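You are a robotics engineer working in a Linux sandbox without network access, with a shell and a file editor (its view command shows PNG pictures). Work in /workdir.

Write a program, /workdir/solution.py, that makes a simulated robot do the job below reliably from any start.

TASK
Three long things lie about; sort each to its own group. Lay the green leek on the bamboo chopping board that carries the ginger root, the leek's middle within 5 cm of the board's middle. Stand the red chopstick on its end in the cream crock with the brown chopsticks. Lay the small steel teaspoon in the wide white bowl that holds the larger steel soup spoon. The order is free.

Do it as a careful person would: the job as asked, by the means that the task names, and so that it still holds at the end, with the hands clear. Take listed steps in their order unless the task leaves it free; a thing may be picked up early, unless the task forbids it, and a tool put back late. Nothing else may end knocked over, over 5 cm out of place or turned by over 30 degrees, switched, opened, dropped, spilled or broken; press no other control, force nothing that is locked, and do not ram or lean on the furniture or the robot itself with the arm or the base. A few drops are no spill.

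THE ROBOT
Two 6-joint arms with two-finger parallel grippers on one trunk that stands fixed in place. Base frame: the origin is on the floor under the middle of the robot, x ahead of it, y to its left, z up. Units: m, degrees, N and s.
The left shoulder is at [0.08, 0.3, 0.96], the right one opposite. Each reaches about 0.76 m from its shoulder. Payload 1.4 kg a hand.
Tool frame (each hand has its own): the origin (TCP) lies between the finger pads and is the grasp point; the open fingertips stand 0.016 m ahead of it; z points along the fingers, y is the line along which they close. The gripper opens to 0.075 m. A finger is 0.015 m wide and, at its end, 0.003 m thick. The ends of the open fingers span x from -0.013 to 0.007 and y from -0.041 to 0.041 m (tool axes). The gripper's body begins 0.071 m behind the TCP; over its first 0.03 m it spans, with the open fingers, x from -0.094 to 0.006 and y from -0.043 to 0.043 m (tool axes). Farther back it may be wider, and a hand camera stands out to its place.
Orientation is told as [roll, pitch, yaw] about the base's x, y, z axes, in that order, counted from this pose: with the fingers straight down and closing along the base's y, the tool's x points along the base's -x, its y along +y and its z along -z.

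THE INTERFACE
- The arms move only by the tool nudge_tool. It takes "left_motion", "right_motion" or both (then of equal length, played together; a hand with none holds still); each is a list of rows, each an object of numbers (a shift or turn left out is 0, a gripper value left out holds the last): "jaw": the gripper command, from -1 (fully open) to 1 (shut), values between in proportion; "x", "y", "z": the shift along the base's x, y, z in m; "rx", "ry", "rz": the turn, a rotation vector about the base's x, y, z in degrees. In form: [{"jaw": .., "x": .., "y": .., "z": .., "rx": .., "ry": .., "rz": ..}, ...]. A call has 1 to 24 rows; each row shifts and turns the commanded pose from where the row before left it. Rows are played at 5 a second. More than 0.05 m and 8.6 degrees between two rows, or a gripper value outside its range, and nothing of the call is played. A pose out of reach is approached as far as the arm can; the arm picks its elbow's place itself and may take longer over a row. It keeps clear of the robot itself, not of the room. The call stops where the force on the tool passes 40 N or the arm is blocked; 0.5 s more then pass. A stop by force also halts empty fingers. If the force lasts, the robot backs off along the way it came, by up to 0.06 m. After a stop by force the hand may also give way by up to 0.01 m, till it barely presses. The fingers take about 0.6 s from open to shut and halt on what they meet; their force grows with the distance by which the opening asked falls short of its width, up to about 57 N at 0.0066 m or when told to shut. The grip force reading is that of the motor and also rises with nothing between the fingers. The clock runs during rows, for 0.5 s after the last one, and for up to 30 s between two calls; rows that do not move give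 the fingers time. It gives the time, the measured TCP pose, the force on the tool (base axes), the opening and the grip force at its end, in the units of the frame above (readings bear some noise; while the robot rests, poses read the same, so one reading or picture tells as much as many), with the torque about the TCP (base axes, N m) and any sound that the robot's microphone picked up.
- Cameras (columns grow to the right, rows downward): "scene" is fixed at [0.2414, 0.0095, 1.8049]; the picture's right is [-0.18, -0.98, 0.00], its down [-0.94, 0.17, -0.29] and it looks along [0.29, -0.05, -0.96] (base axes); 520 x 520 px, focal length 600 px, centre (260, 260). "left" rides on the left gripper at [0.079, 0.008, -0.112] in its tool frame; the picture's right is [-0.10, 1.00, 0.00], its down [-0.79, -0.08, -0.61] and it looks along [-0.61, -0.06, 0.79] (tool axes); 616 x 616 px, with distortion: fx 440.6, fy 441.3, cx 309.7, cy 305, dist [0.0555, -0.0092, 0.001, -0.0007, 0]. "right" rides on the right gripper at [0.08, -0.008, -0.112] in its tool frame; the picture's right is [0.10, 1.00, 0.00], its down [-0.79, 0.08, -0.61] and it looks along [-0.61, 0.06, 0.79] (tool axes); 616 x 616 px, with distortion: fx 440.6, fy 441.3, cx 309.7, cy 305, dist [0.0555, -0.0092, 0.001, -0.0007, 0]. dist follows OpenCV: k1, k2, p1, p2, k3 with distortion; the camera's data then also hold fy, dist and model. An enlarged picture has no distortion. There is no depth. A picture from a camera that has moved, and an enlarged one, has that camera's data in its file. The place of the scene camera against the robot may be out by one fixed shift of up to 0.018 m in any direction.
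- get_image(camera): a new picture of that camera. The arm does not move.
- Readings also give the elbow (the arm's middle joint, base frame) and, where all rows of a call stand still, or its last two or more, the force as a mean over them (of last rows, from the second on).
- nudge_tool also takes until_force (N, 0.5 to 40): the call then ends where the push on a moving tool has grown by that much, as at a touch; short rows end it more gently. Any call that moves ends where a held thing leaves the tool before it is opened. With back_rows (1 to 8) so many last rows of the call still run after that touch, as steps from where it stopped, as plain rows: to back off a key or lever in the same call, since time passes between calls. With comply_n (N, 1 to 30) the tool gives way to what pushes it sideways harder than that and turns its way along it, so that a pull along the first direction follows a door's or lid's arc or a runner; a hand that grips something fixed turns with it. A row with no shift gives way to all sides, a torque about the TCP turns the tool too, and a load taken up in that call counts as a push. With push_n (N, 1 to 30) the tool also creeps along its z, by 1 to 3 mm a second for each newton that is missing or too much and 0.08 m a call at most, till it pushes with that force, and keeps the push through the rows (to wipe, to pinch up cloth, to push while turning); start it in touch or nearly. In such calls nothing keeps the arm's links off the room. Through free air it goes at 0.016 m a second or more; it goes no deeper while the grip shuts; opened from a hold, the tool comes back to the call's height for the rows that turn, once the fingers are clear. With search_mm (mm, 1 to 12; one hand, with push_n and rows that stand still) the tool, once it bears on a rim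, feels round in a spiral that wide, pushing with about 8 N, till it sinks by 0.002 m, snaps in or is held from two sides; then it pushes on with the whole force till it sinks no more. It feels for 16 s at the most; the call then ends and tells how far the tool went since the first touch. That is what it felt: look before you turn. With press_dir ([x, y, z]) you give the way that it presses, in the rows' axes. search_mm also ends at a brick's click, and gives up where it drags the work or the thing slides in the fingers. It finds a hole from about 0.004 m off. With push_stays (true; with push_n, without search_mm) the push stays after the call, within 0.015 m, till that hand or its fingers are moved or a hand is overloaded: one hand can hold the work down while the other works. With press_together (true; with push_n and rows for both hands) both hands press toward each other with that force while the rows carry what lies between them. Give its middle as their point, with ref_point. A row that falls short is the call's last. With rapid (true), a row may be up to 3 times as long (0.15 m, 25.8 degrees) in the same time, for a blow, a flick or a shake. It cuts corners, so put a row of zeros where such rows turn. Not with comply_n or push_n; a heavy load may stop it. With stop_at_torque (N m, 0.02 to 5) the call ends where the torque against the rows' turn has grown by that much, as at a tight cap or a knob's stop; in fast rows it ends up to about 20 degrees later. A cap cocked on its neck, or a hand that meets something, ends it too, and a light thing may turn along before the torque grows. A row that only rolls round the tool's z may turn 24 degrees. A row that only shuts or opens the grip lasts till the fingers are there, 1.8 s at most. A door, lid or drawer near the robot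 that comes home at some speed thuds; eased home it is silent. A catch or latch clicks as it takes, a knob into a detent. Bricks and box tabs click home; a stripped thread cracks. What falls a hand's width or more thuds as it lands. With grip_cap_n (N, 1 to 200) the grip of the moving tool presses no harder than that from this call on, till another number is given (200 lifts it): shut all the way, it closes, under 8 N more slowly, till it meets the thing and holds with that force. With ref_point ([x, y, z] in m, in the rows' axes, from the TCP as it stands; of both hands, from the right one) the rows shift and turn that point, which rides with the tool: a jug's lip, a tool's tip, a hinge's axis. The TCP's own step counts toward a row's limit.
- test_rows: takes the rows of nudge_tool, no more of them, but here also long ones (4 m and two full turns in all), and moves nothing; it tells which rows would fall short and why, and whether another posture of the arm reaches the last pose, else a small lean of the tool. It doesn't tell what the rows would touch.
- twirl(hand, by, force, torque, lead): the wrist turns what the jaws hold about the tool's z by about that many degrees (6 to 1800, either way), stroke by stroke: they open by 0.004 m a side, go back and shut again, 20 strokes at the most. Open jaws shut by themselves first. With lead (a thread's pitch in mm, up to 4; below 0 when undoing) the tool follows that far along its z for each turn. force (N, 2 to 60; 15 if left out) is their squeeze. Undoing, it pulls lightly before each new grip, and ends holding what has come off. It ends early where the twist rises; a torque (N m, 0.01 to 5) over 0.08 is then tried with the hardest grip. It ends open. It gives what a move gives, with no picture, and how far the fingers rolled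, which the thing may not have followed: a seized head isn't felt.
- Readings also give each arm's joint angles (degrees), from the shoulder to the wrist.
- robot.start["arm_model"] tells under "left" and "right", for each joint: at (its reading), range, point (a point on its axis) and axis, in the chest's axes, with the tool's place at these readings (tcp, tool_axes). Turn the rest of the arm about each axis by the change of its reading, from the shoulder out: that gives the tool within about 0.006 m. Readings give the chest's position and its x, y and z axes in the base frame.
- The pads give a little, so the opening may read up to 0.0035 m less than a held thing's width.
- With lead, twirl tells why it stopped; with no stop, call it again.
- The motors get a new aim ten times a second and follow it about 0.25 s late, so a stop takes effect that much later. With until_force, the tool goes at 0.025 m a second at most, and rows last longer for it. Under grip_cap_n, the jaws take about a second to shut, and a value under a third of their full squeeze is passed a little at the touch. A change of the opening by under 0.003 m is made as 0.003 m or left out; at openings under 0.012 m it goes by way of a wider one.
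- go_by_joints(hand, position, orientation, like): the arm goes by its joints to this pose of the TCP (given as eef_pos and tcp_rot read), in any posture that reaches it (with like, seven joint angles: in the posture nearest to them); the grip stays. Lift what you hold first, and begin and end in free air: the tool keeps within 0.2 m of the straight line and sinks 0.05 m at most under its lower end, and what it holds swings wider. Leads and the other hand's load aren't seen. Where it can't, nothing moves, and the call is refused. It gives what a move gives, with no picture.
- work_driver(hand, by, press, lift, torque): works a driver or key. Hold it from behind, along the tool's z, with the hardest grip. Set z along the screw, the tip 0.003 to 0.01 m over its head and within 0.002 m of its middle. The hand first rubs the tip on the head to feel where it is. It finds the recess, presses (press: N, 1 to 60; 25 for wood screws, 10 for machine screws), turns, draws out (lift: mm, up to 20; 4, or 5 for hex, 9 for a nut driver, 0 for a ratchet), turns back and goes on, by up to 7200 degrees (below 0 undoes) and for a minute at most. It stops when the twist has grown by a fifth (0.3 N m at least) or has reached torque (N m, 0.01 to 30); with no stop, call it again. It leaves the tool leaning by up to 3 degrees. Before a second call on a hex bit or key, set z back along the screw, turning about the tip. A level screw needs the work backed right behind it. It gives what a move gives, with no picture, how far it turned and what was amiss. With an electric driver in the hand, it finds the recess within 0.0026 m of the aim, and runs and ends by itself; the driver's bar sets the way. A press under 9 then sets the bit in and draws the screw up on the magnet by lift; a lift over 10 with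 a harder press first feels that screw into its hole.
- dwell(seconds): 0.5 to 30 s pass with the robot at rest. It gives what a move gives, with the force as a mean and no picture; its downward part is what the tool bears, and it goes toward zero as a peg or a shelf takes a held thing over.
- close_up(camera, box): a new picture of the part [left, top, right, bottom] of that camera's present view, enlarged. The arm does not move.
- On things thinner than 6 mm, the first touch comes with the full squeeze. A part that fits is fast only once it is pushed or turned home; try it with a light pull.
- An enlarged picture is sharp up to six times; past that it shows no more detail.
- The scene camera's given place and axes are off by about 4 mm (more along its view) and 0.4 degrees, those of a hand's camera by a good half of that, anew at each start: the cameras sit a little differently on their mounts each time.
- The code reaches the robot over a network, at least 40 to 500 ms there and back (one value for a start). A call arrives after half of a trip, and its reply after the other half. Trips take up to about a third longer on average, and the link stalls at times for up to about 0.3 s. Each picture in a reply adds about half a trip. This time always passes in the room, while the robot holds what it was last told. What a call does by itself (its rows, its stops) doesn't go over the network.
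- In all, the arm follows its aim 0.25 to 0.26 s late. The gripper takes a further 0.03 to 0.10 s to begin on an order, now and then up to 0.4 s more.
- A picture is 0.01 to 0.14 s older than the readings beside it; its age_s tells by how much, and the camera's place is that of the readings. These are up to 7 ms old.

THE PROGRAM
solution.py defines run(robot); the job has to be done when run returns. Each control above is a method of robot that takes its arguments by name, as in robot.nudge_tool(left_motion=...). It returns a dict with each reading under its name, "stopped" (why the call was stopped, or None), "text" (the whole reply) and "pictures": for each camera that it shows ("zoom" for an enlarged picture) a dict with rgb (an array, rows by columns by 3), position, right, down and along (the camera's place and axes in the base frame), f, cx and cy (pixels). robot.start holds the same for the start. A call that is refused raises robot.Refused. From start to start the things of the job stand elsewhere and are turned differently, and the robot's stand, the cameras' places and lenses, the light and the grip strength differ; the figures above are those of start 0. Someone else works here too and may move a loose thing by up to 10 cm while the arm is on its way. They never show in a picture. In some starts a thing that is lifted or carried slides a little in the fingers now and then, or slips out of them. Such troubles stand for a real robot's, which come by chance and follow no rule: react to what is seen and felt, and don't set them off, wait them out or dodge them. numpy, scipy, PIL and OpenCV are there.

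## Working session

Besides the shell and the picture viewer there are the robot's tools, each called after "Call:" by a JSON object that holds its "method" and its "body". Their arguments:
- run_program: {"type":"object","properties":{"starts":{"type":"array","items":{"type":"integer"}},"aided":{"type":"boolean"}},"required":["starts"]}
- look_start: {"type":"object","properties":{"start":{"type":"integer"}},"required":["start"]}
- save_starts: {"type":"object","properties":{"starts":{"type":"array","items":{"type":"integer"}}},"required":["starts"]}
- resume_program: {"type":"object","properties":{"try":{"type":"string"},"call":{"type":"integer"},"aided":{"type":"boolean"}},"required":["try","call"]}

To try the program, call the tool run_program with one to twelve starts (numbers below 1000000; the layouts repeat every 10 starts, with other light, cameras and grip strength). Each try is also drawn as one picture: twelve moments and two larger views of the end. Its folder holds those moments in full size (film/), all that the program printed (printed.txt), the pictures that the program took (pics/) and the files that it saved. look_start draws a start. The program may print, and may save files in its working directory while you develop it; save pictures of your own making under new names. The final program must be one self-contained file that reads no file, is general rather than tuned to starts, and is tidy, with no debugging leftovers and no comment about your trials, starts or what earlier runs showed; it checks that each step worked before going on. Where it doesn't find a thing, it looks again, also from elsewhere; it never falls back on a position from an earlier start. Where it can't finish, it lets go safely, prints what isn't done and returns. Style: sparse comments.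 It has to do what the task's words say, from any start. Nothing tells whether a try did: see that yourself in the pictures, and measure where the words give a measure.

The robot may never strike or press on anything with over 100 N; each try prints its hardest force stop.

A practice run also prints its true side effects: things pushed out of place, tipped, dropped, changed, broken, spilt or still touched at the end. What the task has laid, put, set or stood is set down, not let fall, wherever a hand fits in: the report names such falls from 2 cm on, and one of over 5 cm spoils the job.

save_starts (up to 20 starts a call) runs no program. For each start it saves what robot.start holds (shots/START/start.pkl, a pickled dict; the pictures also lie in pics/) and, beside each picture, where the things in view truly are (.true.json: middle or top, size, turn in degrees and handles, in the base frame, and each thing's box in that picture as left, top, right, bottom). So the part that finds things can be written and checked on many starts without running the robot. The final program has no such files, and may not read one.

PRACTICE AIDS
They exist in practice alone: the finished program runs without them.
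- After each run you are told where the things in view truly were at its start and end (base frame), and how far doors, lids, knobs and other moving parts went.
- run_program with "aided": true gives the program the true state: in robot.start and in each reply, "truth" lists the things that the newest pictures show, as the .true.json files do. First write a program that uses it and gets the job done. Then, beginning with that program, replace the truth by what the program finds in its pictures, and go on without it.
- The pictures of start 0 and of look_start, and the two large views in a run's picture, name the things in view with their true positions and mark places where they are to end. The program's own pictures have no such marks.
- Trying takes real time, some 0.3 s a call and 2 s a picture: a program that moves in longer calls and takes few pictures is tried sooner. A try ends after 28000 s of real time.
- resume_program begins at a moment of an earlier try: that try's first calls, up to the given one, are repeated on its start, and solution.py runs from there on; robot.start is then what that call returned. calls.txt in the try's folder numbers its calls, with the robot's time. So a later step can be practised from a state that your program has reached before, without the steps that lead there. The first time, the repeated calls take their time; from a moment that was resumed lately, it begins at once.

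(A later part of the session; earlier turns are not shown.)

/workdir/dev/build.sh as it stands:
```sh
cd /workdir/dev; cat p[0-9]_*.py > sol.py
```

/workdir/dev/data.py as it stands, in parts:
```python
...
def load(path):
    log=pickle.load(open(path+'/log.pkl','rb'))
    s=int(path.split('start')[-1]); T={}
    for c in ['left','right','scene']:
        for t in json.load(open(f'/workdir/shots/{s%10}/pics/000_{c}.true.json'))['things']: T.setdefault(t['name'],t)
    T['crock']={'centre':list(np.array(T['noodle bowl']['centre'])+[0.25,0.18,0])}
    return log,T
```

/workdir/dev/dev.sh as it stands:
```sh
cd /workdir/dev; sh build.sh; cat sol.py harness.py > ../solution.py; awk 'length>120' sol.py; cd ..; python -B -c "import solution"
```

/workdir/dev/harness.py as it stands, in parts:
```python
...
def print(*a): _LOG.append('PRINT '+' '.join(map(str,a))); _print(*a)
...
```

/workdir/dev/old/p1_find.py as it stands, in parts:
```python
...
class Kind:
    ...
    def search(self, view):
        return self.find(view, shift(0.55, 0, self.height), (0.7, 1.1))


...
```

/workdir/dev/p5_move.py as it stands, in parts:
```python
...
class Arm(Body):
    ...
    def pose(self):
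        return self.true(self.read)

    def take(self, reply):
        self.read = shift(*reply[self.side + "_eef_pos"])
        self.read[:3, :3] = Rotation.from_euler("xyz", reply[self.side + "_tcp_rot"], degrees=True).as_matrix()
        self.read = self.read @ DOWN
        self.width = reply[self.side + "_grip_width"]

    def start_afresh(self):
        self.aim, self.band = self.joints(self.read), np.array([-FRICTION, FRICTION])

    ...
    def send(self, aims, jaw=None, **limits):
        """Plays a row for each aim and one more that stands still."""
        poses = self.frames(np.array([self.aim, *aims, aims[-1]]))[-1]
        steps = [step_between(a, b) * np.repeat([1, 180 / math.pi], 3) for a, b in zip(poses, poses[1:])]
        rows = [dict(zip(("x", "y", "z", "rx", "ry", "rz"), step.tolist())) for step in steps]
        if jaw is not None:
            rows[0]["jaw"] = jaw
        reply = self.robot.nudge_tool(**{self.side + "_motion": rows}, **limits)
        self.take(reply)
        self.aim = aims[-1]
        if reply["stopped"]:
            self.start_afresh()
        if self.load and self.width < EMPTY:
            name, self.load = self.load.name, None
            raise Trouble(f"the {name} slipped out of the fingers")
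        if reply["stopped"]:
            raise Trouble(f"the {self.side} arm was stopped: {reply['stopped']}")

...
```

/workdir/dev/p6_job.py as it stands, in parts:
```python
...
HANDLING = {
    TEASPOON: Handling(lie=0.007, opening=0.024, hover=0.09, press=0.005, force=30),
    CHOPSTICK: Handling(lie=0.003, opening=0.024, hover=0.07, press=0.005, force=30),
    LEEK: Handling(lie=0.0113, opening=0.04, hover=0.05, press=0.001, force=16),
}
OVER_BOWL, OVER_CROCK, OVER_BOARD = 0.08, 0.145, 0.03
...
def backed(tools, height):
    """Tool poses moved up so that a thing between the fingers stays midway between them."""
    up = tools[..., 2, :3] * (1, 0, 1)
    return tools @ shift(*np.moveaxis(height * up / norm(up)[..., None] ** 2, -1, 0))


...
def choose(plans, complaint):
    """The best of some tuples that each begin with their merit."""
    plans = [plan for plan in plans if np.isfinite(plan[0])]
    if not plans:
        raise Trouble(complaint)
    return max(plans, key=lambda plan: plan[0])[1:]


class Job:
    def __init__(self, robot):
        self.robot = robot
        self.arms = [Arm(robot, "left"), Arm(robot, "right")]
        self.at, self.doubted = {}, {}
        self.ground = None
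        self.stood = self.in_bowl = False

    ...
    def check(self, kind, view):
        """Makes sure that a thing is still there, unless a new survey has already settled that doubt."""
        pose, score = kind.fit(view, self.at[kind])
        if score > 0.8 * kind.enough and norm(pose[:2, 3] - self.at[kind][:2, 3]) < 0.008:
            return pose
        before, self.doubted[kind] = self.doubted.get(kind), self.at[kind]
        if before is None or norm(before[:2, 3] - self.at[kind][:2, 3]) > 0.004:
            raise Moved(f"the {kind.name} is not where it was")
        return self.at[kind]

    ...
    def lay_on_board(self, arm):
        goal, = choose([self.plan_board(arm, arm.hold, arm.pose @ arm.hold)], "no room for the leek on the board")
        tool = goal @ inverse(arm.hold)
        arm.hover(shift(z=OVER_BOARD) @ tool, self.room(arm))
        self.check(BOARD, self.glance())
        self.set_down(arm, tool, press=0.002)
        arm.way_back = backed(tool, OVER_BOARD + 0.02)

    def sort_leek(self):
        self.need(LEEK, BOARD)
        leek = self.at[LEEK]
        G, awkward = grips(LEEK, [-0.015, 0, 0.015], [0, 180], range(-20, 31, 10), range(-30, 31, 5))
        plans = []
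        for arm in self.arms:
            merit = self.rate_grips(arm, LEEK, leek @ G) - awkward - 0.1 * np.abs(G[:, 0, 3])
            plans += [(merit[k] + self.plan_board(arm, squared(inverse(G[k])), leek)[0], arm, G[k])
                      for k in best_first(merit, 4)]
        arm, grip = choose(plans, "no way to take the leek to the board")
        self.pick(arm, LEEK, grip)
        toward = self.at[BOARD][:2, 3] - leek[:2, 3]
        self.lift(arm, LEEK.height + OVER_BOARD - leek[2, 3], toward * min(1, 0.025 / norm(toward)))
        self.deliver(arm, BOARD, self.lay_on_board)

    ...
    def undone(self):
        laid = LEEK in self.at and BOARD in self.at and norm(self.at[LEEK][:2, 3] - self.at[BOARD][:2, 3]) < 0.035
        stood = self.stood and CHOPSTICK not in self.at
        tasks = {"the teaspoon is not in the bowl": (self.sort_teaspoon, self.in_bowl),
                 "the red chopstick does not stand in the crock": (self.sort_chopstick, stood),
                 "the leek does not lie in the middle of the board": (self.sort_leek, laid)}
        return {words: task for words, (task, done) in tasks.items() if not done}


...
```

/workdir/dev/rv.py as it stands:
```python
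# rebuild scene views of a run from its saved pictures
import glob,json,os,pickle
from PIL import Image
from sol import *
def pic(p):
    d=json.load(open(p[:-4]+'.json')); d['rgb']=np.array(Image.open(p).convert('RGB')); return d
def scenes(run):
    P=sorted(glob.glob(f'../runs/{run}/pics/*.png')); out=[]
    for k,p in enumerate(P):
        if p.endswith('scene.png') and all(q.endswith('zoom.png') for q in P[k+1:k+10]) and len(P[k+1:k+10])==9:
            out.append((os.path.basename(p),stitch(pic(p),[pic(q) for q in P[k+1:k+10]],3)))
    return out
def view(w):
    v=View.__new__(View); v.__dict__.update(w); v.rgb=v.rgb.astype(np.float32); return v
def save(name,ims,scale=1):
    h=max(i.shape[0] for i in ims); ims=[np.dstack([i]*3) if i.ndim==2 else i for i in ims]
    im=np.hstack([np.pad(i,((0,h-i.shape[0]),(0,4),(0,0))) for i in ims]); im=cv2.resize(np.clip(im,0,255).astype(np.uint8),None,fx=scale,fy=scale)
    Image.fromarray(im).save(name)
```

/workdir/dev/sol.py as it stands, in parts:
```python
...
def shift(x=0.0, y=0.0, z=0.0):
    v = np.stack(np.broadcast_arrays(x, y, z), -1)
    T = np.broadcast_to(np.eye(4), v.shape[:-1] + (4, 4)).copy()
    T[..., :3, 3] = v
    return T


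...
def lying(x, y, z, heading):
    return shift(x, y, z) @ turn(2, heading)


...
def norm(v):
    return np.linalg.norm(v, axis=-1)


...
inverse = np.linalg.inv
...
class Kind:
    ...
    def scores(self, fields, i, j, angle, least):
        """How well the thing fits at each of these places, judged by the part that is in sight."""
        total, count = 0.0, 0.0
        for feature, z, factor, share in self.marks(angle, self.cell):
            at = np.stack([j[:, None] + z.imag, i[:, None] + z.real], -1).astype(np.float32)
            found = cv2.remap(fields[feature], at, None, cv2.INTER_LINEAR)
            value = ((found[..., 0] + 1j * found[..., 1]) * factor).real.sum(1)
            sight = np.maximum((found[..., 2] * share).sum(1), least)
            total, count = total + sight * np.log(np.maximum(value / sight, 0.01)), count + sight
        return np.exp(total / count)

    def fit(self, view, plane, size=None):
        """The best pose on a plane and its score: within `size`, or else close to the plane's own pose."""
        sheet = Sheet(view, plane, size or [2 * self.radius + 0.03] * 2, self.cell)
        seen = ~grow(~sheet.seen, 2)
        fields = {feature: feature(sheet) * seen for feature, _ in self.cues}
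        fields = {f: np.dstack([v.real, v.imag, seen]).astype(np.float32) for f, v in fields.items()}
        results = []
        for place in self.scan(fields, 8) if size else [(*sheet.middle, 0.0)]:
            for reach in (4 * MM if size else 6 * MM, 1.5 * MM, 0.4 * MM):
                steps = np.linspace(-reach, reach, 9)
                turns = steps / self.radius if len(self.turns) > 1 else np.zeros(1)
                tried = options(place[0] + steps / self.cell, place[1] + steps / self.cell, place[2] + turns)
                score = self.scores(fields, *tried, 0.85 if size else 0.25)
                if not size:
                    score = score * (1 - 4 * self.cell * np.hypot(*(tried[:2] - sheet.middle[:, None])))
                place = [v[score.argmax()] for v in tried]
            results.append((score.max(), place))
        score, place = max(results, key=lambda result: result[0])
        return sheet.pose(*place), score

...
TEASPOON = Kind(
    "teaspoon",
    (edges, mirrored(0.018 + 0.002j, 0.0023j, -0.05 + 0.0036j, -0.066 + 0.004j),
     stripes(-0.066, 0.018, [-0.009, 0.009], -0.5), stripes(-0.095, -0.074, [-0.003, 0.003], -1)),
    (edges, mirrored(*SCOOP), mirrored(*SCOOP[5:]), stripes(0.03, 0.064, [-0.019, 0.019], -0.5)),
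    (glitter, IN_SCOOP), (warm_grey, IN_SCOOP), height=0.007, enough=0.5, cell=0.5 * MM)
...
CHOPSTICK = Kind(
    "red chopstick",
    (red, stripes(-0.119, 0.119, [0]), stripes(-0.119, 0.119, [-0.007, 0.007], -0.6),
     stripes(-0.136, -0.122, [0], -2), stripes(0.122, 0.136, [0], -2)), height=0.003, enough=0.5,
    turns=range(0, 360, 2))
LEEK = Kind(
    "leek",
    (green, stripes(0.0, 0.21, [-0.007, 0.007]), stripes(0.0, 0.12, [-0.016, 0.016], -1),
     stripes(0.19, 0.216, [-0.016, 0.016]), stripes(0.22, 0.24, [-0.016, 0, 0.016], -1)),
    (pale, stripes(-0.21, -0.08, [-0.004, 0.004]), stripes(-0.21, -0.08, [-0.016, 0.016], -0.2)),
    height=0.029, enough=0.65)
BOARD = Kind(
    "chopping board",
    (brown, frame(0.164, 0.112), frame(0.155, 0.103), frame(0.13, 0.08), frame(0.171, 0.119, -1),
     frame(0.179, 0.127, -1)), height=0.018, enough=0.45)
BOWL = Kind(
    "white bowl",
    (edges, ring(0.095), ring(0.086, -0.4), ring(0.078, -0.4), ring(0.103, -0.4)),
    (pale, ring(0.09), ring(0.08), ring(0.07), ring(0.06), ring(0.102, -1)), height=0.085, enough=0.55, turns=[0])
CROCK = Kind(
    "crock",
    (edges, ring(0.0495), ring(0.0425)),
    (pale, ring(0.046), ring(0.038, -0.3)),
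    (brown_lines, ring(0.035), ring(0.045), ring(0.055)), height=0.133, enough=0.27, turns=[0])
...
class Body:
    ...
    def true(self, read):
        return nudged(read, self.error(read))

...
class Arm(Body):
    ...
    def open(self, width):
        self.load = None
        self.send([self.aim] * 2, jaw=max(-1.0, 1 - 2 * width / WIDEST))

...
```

View /tmp/a.png

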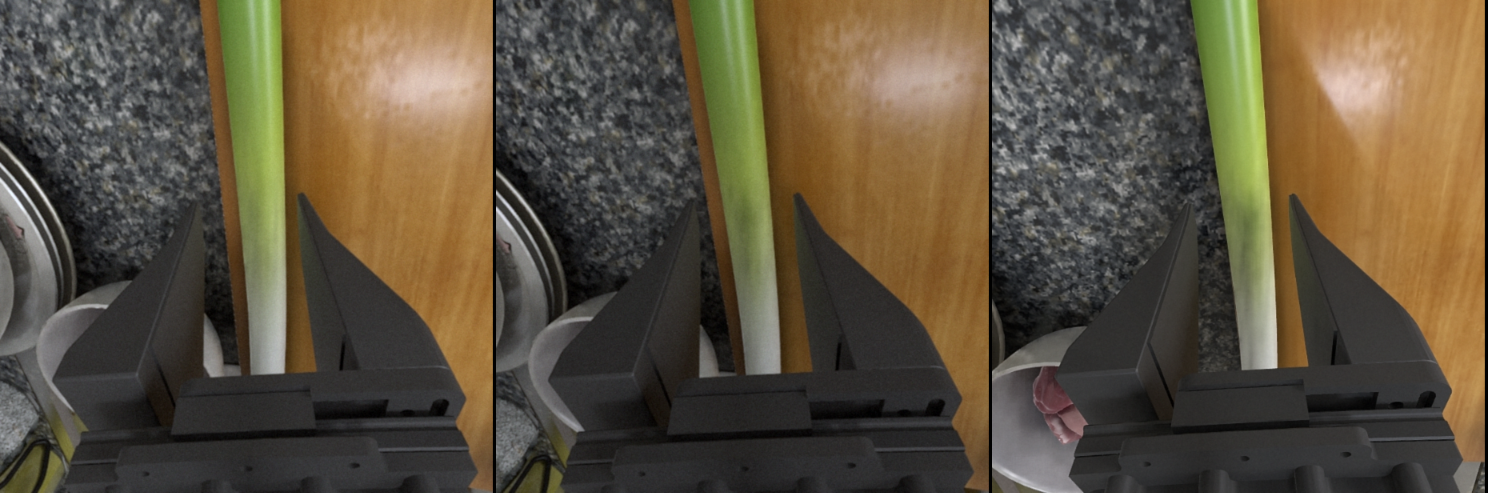

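```bash
cd /workdir/dev && grep -o -E "(odle bowl|ing board) \[[^]]*\] y\S+" ../runs/008_start4/log.txt ../runs/009_start14/log.txt | uniq; python - <<'E'
import re
s=open('p1_find.py').read()
old="""            sight = np.maximum((found[..., 2] * share).sum(1), least)
            total, count = total + sight * np.log(np.maximum(value / sight, 0.01)), count + sight
"""
new="""            sight = np.maximum((found[..., 2] * share).sum(1), least)
            total, count = total + sight * np.log(np.maximum(value / np.maximum(sight, 0.1), 0.01)), count + sight
"""
assert old in s
s=s.replace(old,new).replace("0.85 if size else 0.25)","0.85 if size else 0.005)")
open('p1_find.py','w').write(s)
E
cp sol.py sol_old.py; sh build.sh
cat > tnear.py <<'E'
import sys,glob,re,pickle
from rv import *
import sol_old
K={'teaspoon':(TEASPOON,sol_old.TEASPOON),'leek':(LEEK,sol_old.LEEK),'red chopstick':(CHOPSTICK,sol_old.CHOPSTICK),'white bowl':(BOWL,sol_old.BOWL),'crock':(CROCK,sol_old.CROCK),'chopping board':(BOARD,sol_old.BOARD)}
rng=np.random.default_rng(0)
res={k:[] for k in K}
for d in sorted(glob.glob('../runs/00[89]_start*')):
    V={v[0]:v for v in pickle.load(open(d+'/views.pkl','rb')) if v[1]!='scene'}
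    at={}; n=None
    for l in open(d+'/log.txt'):
        m=re.match(r'\s+#(\d+) pic',l)
        if m: n=int(m.group(1))
        m=re.match(r'\s+fit (.*?) (\d\.\d\d) \((\S+) (\S+) (\S+)\) h(\S+)',l)
        if m and m.group(1) in K: at[m.group(1)]=lying(*[float(m.group(i))/1e3 for i in (3,4,5)],math.radians(float(m.group(6))))
        m=re.match(r'\s+fit (.*?) near',l)
        if m and n in V and m.group(1) in at:
            k=m.group(1); v=view(V[n][2]); P=at[k]
            p,s=K[k][0].fit(v,P); so=K[k][1].fit(v,P)[1]
            dd=(inverse(P)@p)[:2,3]*1e3
            off=[]
            for r in (0.015,0.03,0.06):
                a=rng.uniform(0,6.28); Q=P@shift(r*math.cos(a),r*math.sin(a))
                q,s2=K[k][0].fit(v,Q); off.append((s2,*((inverse(Q)@q)[:2,3]*1e3),r*1e3*math.cos(a),r*1e3*math.sin(a)))
            res[k].append((d[8:],n,so,s,dd,off))
for k,R in res.items():
    print(k,K[k][0].enough,len(R))
    print('  old',np.round(np.sort([r[2] for r in R])[:8],2)); print('  new',np.round(np.sort([r[3] for r in R])[:8],2))
    print('  |dx|max',np.round(np.sort([abs(r[4][0]) for r in R])[-5:],1),'|dy|max',np.round(np.sort([abs(r[4][1]) for r in R])[-5:],1))
    for r in sorted(R,key=lambda r:r[3])[:3]: print('   ',r[:2],round(r[3],2),np.round(r[4],1))
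    O=sorted([o for r in R for o in r[5]],key=lambda o:-o[0])
    print('  off passing',[np.round(o,2 if 0 else 1).tolist() for o in O if o[0]>0.8*K[k][0].enough][:14],sum(o[0]>0.8*K[k][0].enough for o in O),len(O))
E
python tnear.py
```

```text
../runs/008_start4/log.txt:ing board [418, 139, 809] y-91.0
../runs/008_start4/log.txt:odle bowl [420, -270, 842] y-90.0
../runs/009_start14/log.txt:ing board [418, 139, 809] y-91.0
../runs/009_start14/log.txt:odle bowl [420, -270, 842] y-90.0
teaspoon 0.5 36
  old [0.19 0.19 0.19 0.2  0.63 0.65 0.66 0.67]
  new [0.65 0.66 0.67 0.68 0.68 0.69 0.7  0.71]
  |dx|max [6.8 6.9 7.1 7.2 7.9] |dy|max [1.6 1.7 1.8 1.8 1.8]
    ('009_start13', 28) 0.65 [7.1 0.5]
    ('009_start9', 28) 0.66 [ 4.4 -0.3]
    ('009_start2', 28) 0.67 [ 6.6 -1.8]
  off passing [[0.8, 7.5, 5.7, -14.4, -4.2], [0.7, -1.6, 4.5, 14.5, -3.9], [0.7, -6.1, -0.1, 15.0, -0.9], [0.7, -2.5, 7.7, 12.2, -8.8], [0.7, -6.2, 6.3, 11.5, -9.6], [0.6, -7.1, -1.9, 14.9, 1.6], [0.6, 1.5, 6.1, -14.0, -5.3], [0.6, -4.5, -7.9, 12.4, 8.4], [0.6, 4.9, -7.0, -12.9, 7.7], [0.6, -5.9, 6.3, 11.4, -9.7], [0.6, -1.6, -5.0, -14.5, 3.7], [0.6, -5.9, 3.5, 13.6, -6.3], [0.6, 7.6, -5.3, -12.8, 7.8], [0.6, -6.5, -5.9, 11.2, 9.9]] 35 108
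leek 0.65 46
  old [0.2  0.21 0.21 0.28 0.29 0.29 0.31 0.32]
  new [0.78 0.88 0.89 0.9  0.91 0.91 0.92 0.92]
  |dx|max [3.8 4.1 4.4 6.8 7.9] |dy|max [2.8 2.9 3.1 4.1 4.8]
    ('009_start1', 165) 0.78 [-2.7 -2.4]
    ('009_start1', 150) 0.88 [-6.8 -2.9]
    ('009_start9', 147) 0.89 [-7.9 -4.1]
  off passing [[1.0, 0.1, 0.0, -14.9, -1.9], [1.0, 0.2, 0.6, -14.7, -3.0], [1.0, -0.0, -0.0, 15.0, 0.6], [1.0, 0.1, 1.8, 12.8, -7.8], [1.0, 0.0, 0.0, -30.0, 0.1], [1.0, -0.5, -2.6, 29.9, 2.6], [1.0, 0.2, -5.2, 13.7, 6.2], [1.0, 0.1, -4.4, 13.5, 6.6], [1.0, -0.2, 5.7, 11.9, -9.2], [1.0, -0.6, -6.0, 13.4, 6.8], [1.0, -0.6, 6.6, 10.5, -10.7], [1.0, -1.1, 7.4, -8.3, -12.5], [1.0, 2.0, 5.0, -28.5, -9.4], [1.0, 5.0, 6.7, 7.8, -12.8]] 58 138
red chopstick 0.5 60
  old [0.62 0.64 0.64 0.64 0.66 0.66 0.68 0.68]
  new [0.62 0.64 0.64 0.64 0.66 0.66 0.68 0.68]
  |dx|max [7.9 7.9 7.9 7.9 7.9] |dy|max [1.  1.2 1.2 1.3 1.7]
    ('008_start4', 60) 0.62 [0. 0.]
    ('009_start9', 59) 0.64 [-7.9 -0.8]
    ('008_start4', 58) 0.64 [-3.  0.]
  off passing [[0.9, -7.9, -1.6, -29.8, 3.2], [0.9, -7.9, -3.9, -29.7, 4.5], [0.9, -1.5, 1.4, -59.9, -2.9], [0.9, 2.6, 0.8, -29.9, -2.8], [0.9, 7.9, 1.3, 59.8, -4.4], [0.8, -2.7, 4.8, 12.1, -8.9], [0.8, -5.0, 7.3, -11.9, -9.1], [0.8, -3.8, 6.6, -28.1, -10.4], [0.8, -1.9, 7.2, -14.8, -2.2], [0.8, 5.0, -4.1, 13.4, 6.7], [0.8, -4.9, -3.1, -12.4, 8.5], [0.8, -7.9, 3.0, 14.8, -2.7], [0.8, 7.9, 6.0, -13.6, -6.4], [0.8, 7.9, -5.8, -13.5, 6.5]] 56 180
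white bowl 0.55 15
  old [0.69 0.79 0.8  0.81 0.81 0.83 0.84 0.85]
  new [0.69 0.79 0.8  0.81 0.81 0.83 0.84 0.85]
  |dx|max [0.5 0.5 0.6 0.7 0.7] |dy|max [1.9 2.3 2.6 3.3 3.6]
    ('009_start5', 95) 0.69 [ 0.1 -1.9]
    ('009_start9', 38) 0.79 [ 0.4 -0.6]
    ('009_start1', 62) 0.8 [0.1 0.3]
  off passing [[0.7, -5.8, -7.9, 7.0, 13.3], [0.6, -0.6, -7.9, -0.6, 15.0], [0.6, -7.9, -7.9, 11.0, 10.2], [0.6, 3.6, 7.9, -5.0, -14.1], [0.5, -7.9, -7.9, 12.5, 8.3], [0.4, -7.9, 7.1, 13.4, -6.6]] 6 45
crock 0.27 45
  old [0.28 0.29 0.29 0.29 0.3  0.3  0.3  0.3 ]
  new [0.28 0.29 0.29 0.29 0.3  0.3  0.3  0.3 ]
  |dx|max [2.6 2.6 2.6 2.6 2.8] |dy|max [6.  6.1 6.2 6.2 6.8]
    ('009_start8', 106) 0.28 [-2.5  6.2]
    ('009_start6', 96) 0.29 [-0.3  6. ]
    ('009_start6', 99) 0.29 [-0.5  6. ]
  off passing [[0.3, -7.9, -7.5, 10.7, 10.6], [0.3, -7.9, -7.9, 7.2, 13.1], [0.3, -7.9, -7.9, 5.7, 13.9], [0.3, -7.2, -7.9, 4.7, 14.2], [0.3, 7.9, -7.0, -9.2, 11.8], [0.3, -7.9, -7.9, 6.1, 13.7], [0.3, 6.5, 7.9, -8.6, -12.3], [0.3, 4.0, -7.6, -5.2, 14.1], [0.3, 7.9, -1.6, -13.9, 5.6], [0.3, 1.9, 7.9, -3.1, -14.7], [0.3, -7.9, -7.9, 13.4, 6.7], [0.3, -6.4, -7.9, 6.0, 13.8], [0.3, -7.7, -7.9, 5.2, 14.1], [0.3, 7.9, -2.5, -13.3, 6.9]] 44 135
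chopping board 0.45 14
  old [0.83 0.84 0.86 0.88 0.88 0.89 0.89 0.92]
  new [0.83 0.84 0.86 0.88 0.88 0.89 0.89 0.92]
  |dx|max [1.  1.3 2.  2.  3. ] |dy|max [2.6 3.  3.  3.  3. ]
    ('009_start1', 177) 0.83 [-3. -2.]
    ('009_start3', 148) 0.84 [-1. -3.]
    ('009_start11', 156) 0.86 [-0.5 -0.8]
  off passing [[0.9, 7.5, 5.5, -12.1, -8.9], [0.8, 1.6, 2.6, -13.9, -5.7], [0.8, 7.9, -7.5, -11.9, 9.1], [0.8, 7.9, 7.9, -10.0, -11.2], [0.8, 5.0, 0.0, -15.0, 0.3], [0.7, 6.0, -7.9, -9.4, 11.7], [0.7, -7.9, -6.4, 10.5, 10.8], [0.7, 1.6, 7.9, -3.1, -14.7], [0.7, -0.2, 7.9, -0.6, -15.0], [0.7, 7.9, -7.9, -12.0, 9.0], [0.7, 1.4, 5.1, -29.5, -5.4], [0.7, 0.6, -4.5, -29.9, 3.0], [0.7, -7.9, 7.9, 10.9, -10.3], [0.7, -7.9, -7.9, 7.6, 12.9]] 24 42
```

```bash
cd /workdir/dev && python - <<'E'
def sub(f,old,new):
    s=open(f).read(); assert s.count(old)==1,(f,old); open(f,'w').write(s.replace(old,new))
sub('p6_job.py',"""        if score > 0.8 * kind.enough and norm(pose[:2, 3] - self.at[kind][:2, 3]) < 0.008:
""","""        if score > 0.8 * kind.enough and (kind in HANDLING or norm(pose[:2, 3] - self.at[kind][:2, 3]) < 0.008):
""")
sub('p5_move.py',"""        if reply["stopped"]:
            self.start_afresh()
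""","""        if reply["stopped"]:
            self.take(self.robot.dwell(seconds=1))
            self.start_afresh()
""")
sub('p6_job.py',"self.stood = self.in_bowl = False","self.in_bowl = self.stood = self.laid = False")
sub('p6_job.py',"""        arm.way_back = backed(tool, OVER_BOARD + 0.02)
""","""        arm.way_back, self.laid = backed(tool, OVER_BOARD + 0.02), True
""")
sub('p6_job.py',"""        arm, grip = choose(plans, "no way to take the leek to the board")
""","""        arm, grip = choose(plans, "no way to take the leek to the board")
        self.laid = False
""")
sub('p6_job.py',"""        laid = LEEK in self.at and BOARD in self.at and norm(self.at[LEEK][:2, 3] - self.at[BOARD][:2, 3]) < 0.035
""","""        laid = self.laid and {LEEK, BOARD} <= set(self.at) and norm((self.at[LEEK] - self.at[BOARD])[:2, 3]) < 0.035
""")
E
sh dev.sh
python - <<'E'
import json,glob,re
for d in sorted(glob.glob('/workdir/runs/00[89]_start*')):
    n=int(d.split('start')[-1])
    T=json.load(open(glob.glob(f'/workdir/shots/{n}/pics/*scene*.true.json')[0]))
    T=T if isinstance(T,list) else T.get('things',T)
    s=' '.join('%s %s'%(t['name'][-6:],[round(v*1e3) for v in t['centre']]) for t in T if t['name'] in('leek','teaspoon','bamboo chopstick') and t.get('tilt')!=78)
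    L=open(d+'/log.txt').read()
    f=[re.search(k+r' (\[[^]]*\])',L).group(1) for k in('leek','teaspoon','chopstick')]
    print(n,s,'| first',*f)
E
```

```text
0 leek [611, 136, 829] pstick [545, -10, 803] aspoon [475, -69, 807] | first [611, 136, 829] [475, -69, 807] [545, -10, 803]
4 leek [524, 78, 829] pstick [495, -60, 803] aspoon [354, -123, 807] | first [524, 78, 829] [354, -123, 807] [495, -60, 803]
7 leek [561, 86, 829] pstick [495, -60, 803] aspoon [401, -146, 807] | first [561, 86, 829] [401, -146, 807] [495, -60, 803]
1 leek [561, 186, 829] pstick [495, 40, 803] aspoon [398, -6, 807] | first [561, 186, 829] [398, -6, 807] [495, 40, 803]
10 leek [611, 136, 829] pstick [545, -10, 803] aspoon [475, -69, 807] | first [611, 136, 829] [475, -69, 807] [545, -10, 803]
11 leek [561, 186, 829] pstick [495, 40, 803] aspoon [398, -6, 807] | first [561, 186, 829] [398, -6, 807] [495, 40, 803]
12 leek [611, 136, 829] pstick [545, -10, 803] aspoon [466, -74, 807] | first [611, 136, 829] [466, -74, 807] [545, -10, 803]
13 leek [611, 186, 829] pstick [545, 40, 803] aspoon [431, -21, 807] | first [611, 186, 829] [431, -21, 807] [545, 40, 803]
14 leek [524, 78, 829] pstick [495, -60, 803] aspoon [354, -123, 807] | first [524, 78, 829] [354, -123, 807] [495, -60, 803]
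2 leek [611, 136, 829] pstick [545, -10, 803] aspoon [466, -74, 807] | first [611, 136, 829] [466, -74, 807] [545, -10, 803]
3 leek [611, 186, 829] pstick [545, 40, 803] aspoon [431, -21, 807] | first [611, 186, 829] [431, -21, 807] [545, 40, 803]
5 leek [561, 136, 829] pstick [495, -10, 803] aspoon [402, -81, 807] | first [561, 136, 829] [402, -81, 807] [495, -10, 803]
6 leek [561, 136, 829] pstick [495, -10, 803] aspoon [360, -56, 807] | first [561, 136, 829] [360, -56, 807] [495, -10, 803]
8 leek [561, 186, 829] pstick [495, 40, 803] aspoon [342, -27, 807] | first [561, 186, 829] [342, -27, 807] [495, 40, 803]
9 leek [611, 136, 829] pstick [545, -10, 803] aspoon [476, -82, 807] | first [611, 136, 829] [476, -82, 807] [545, -10, 803]
```

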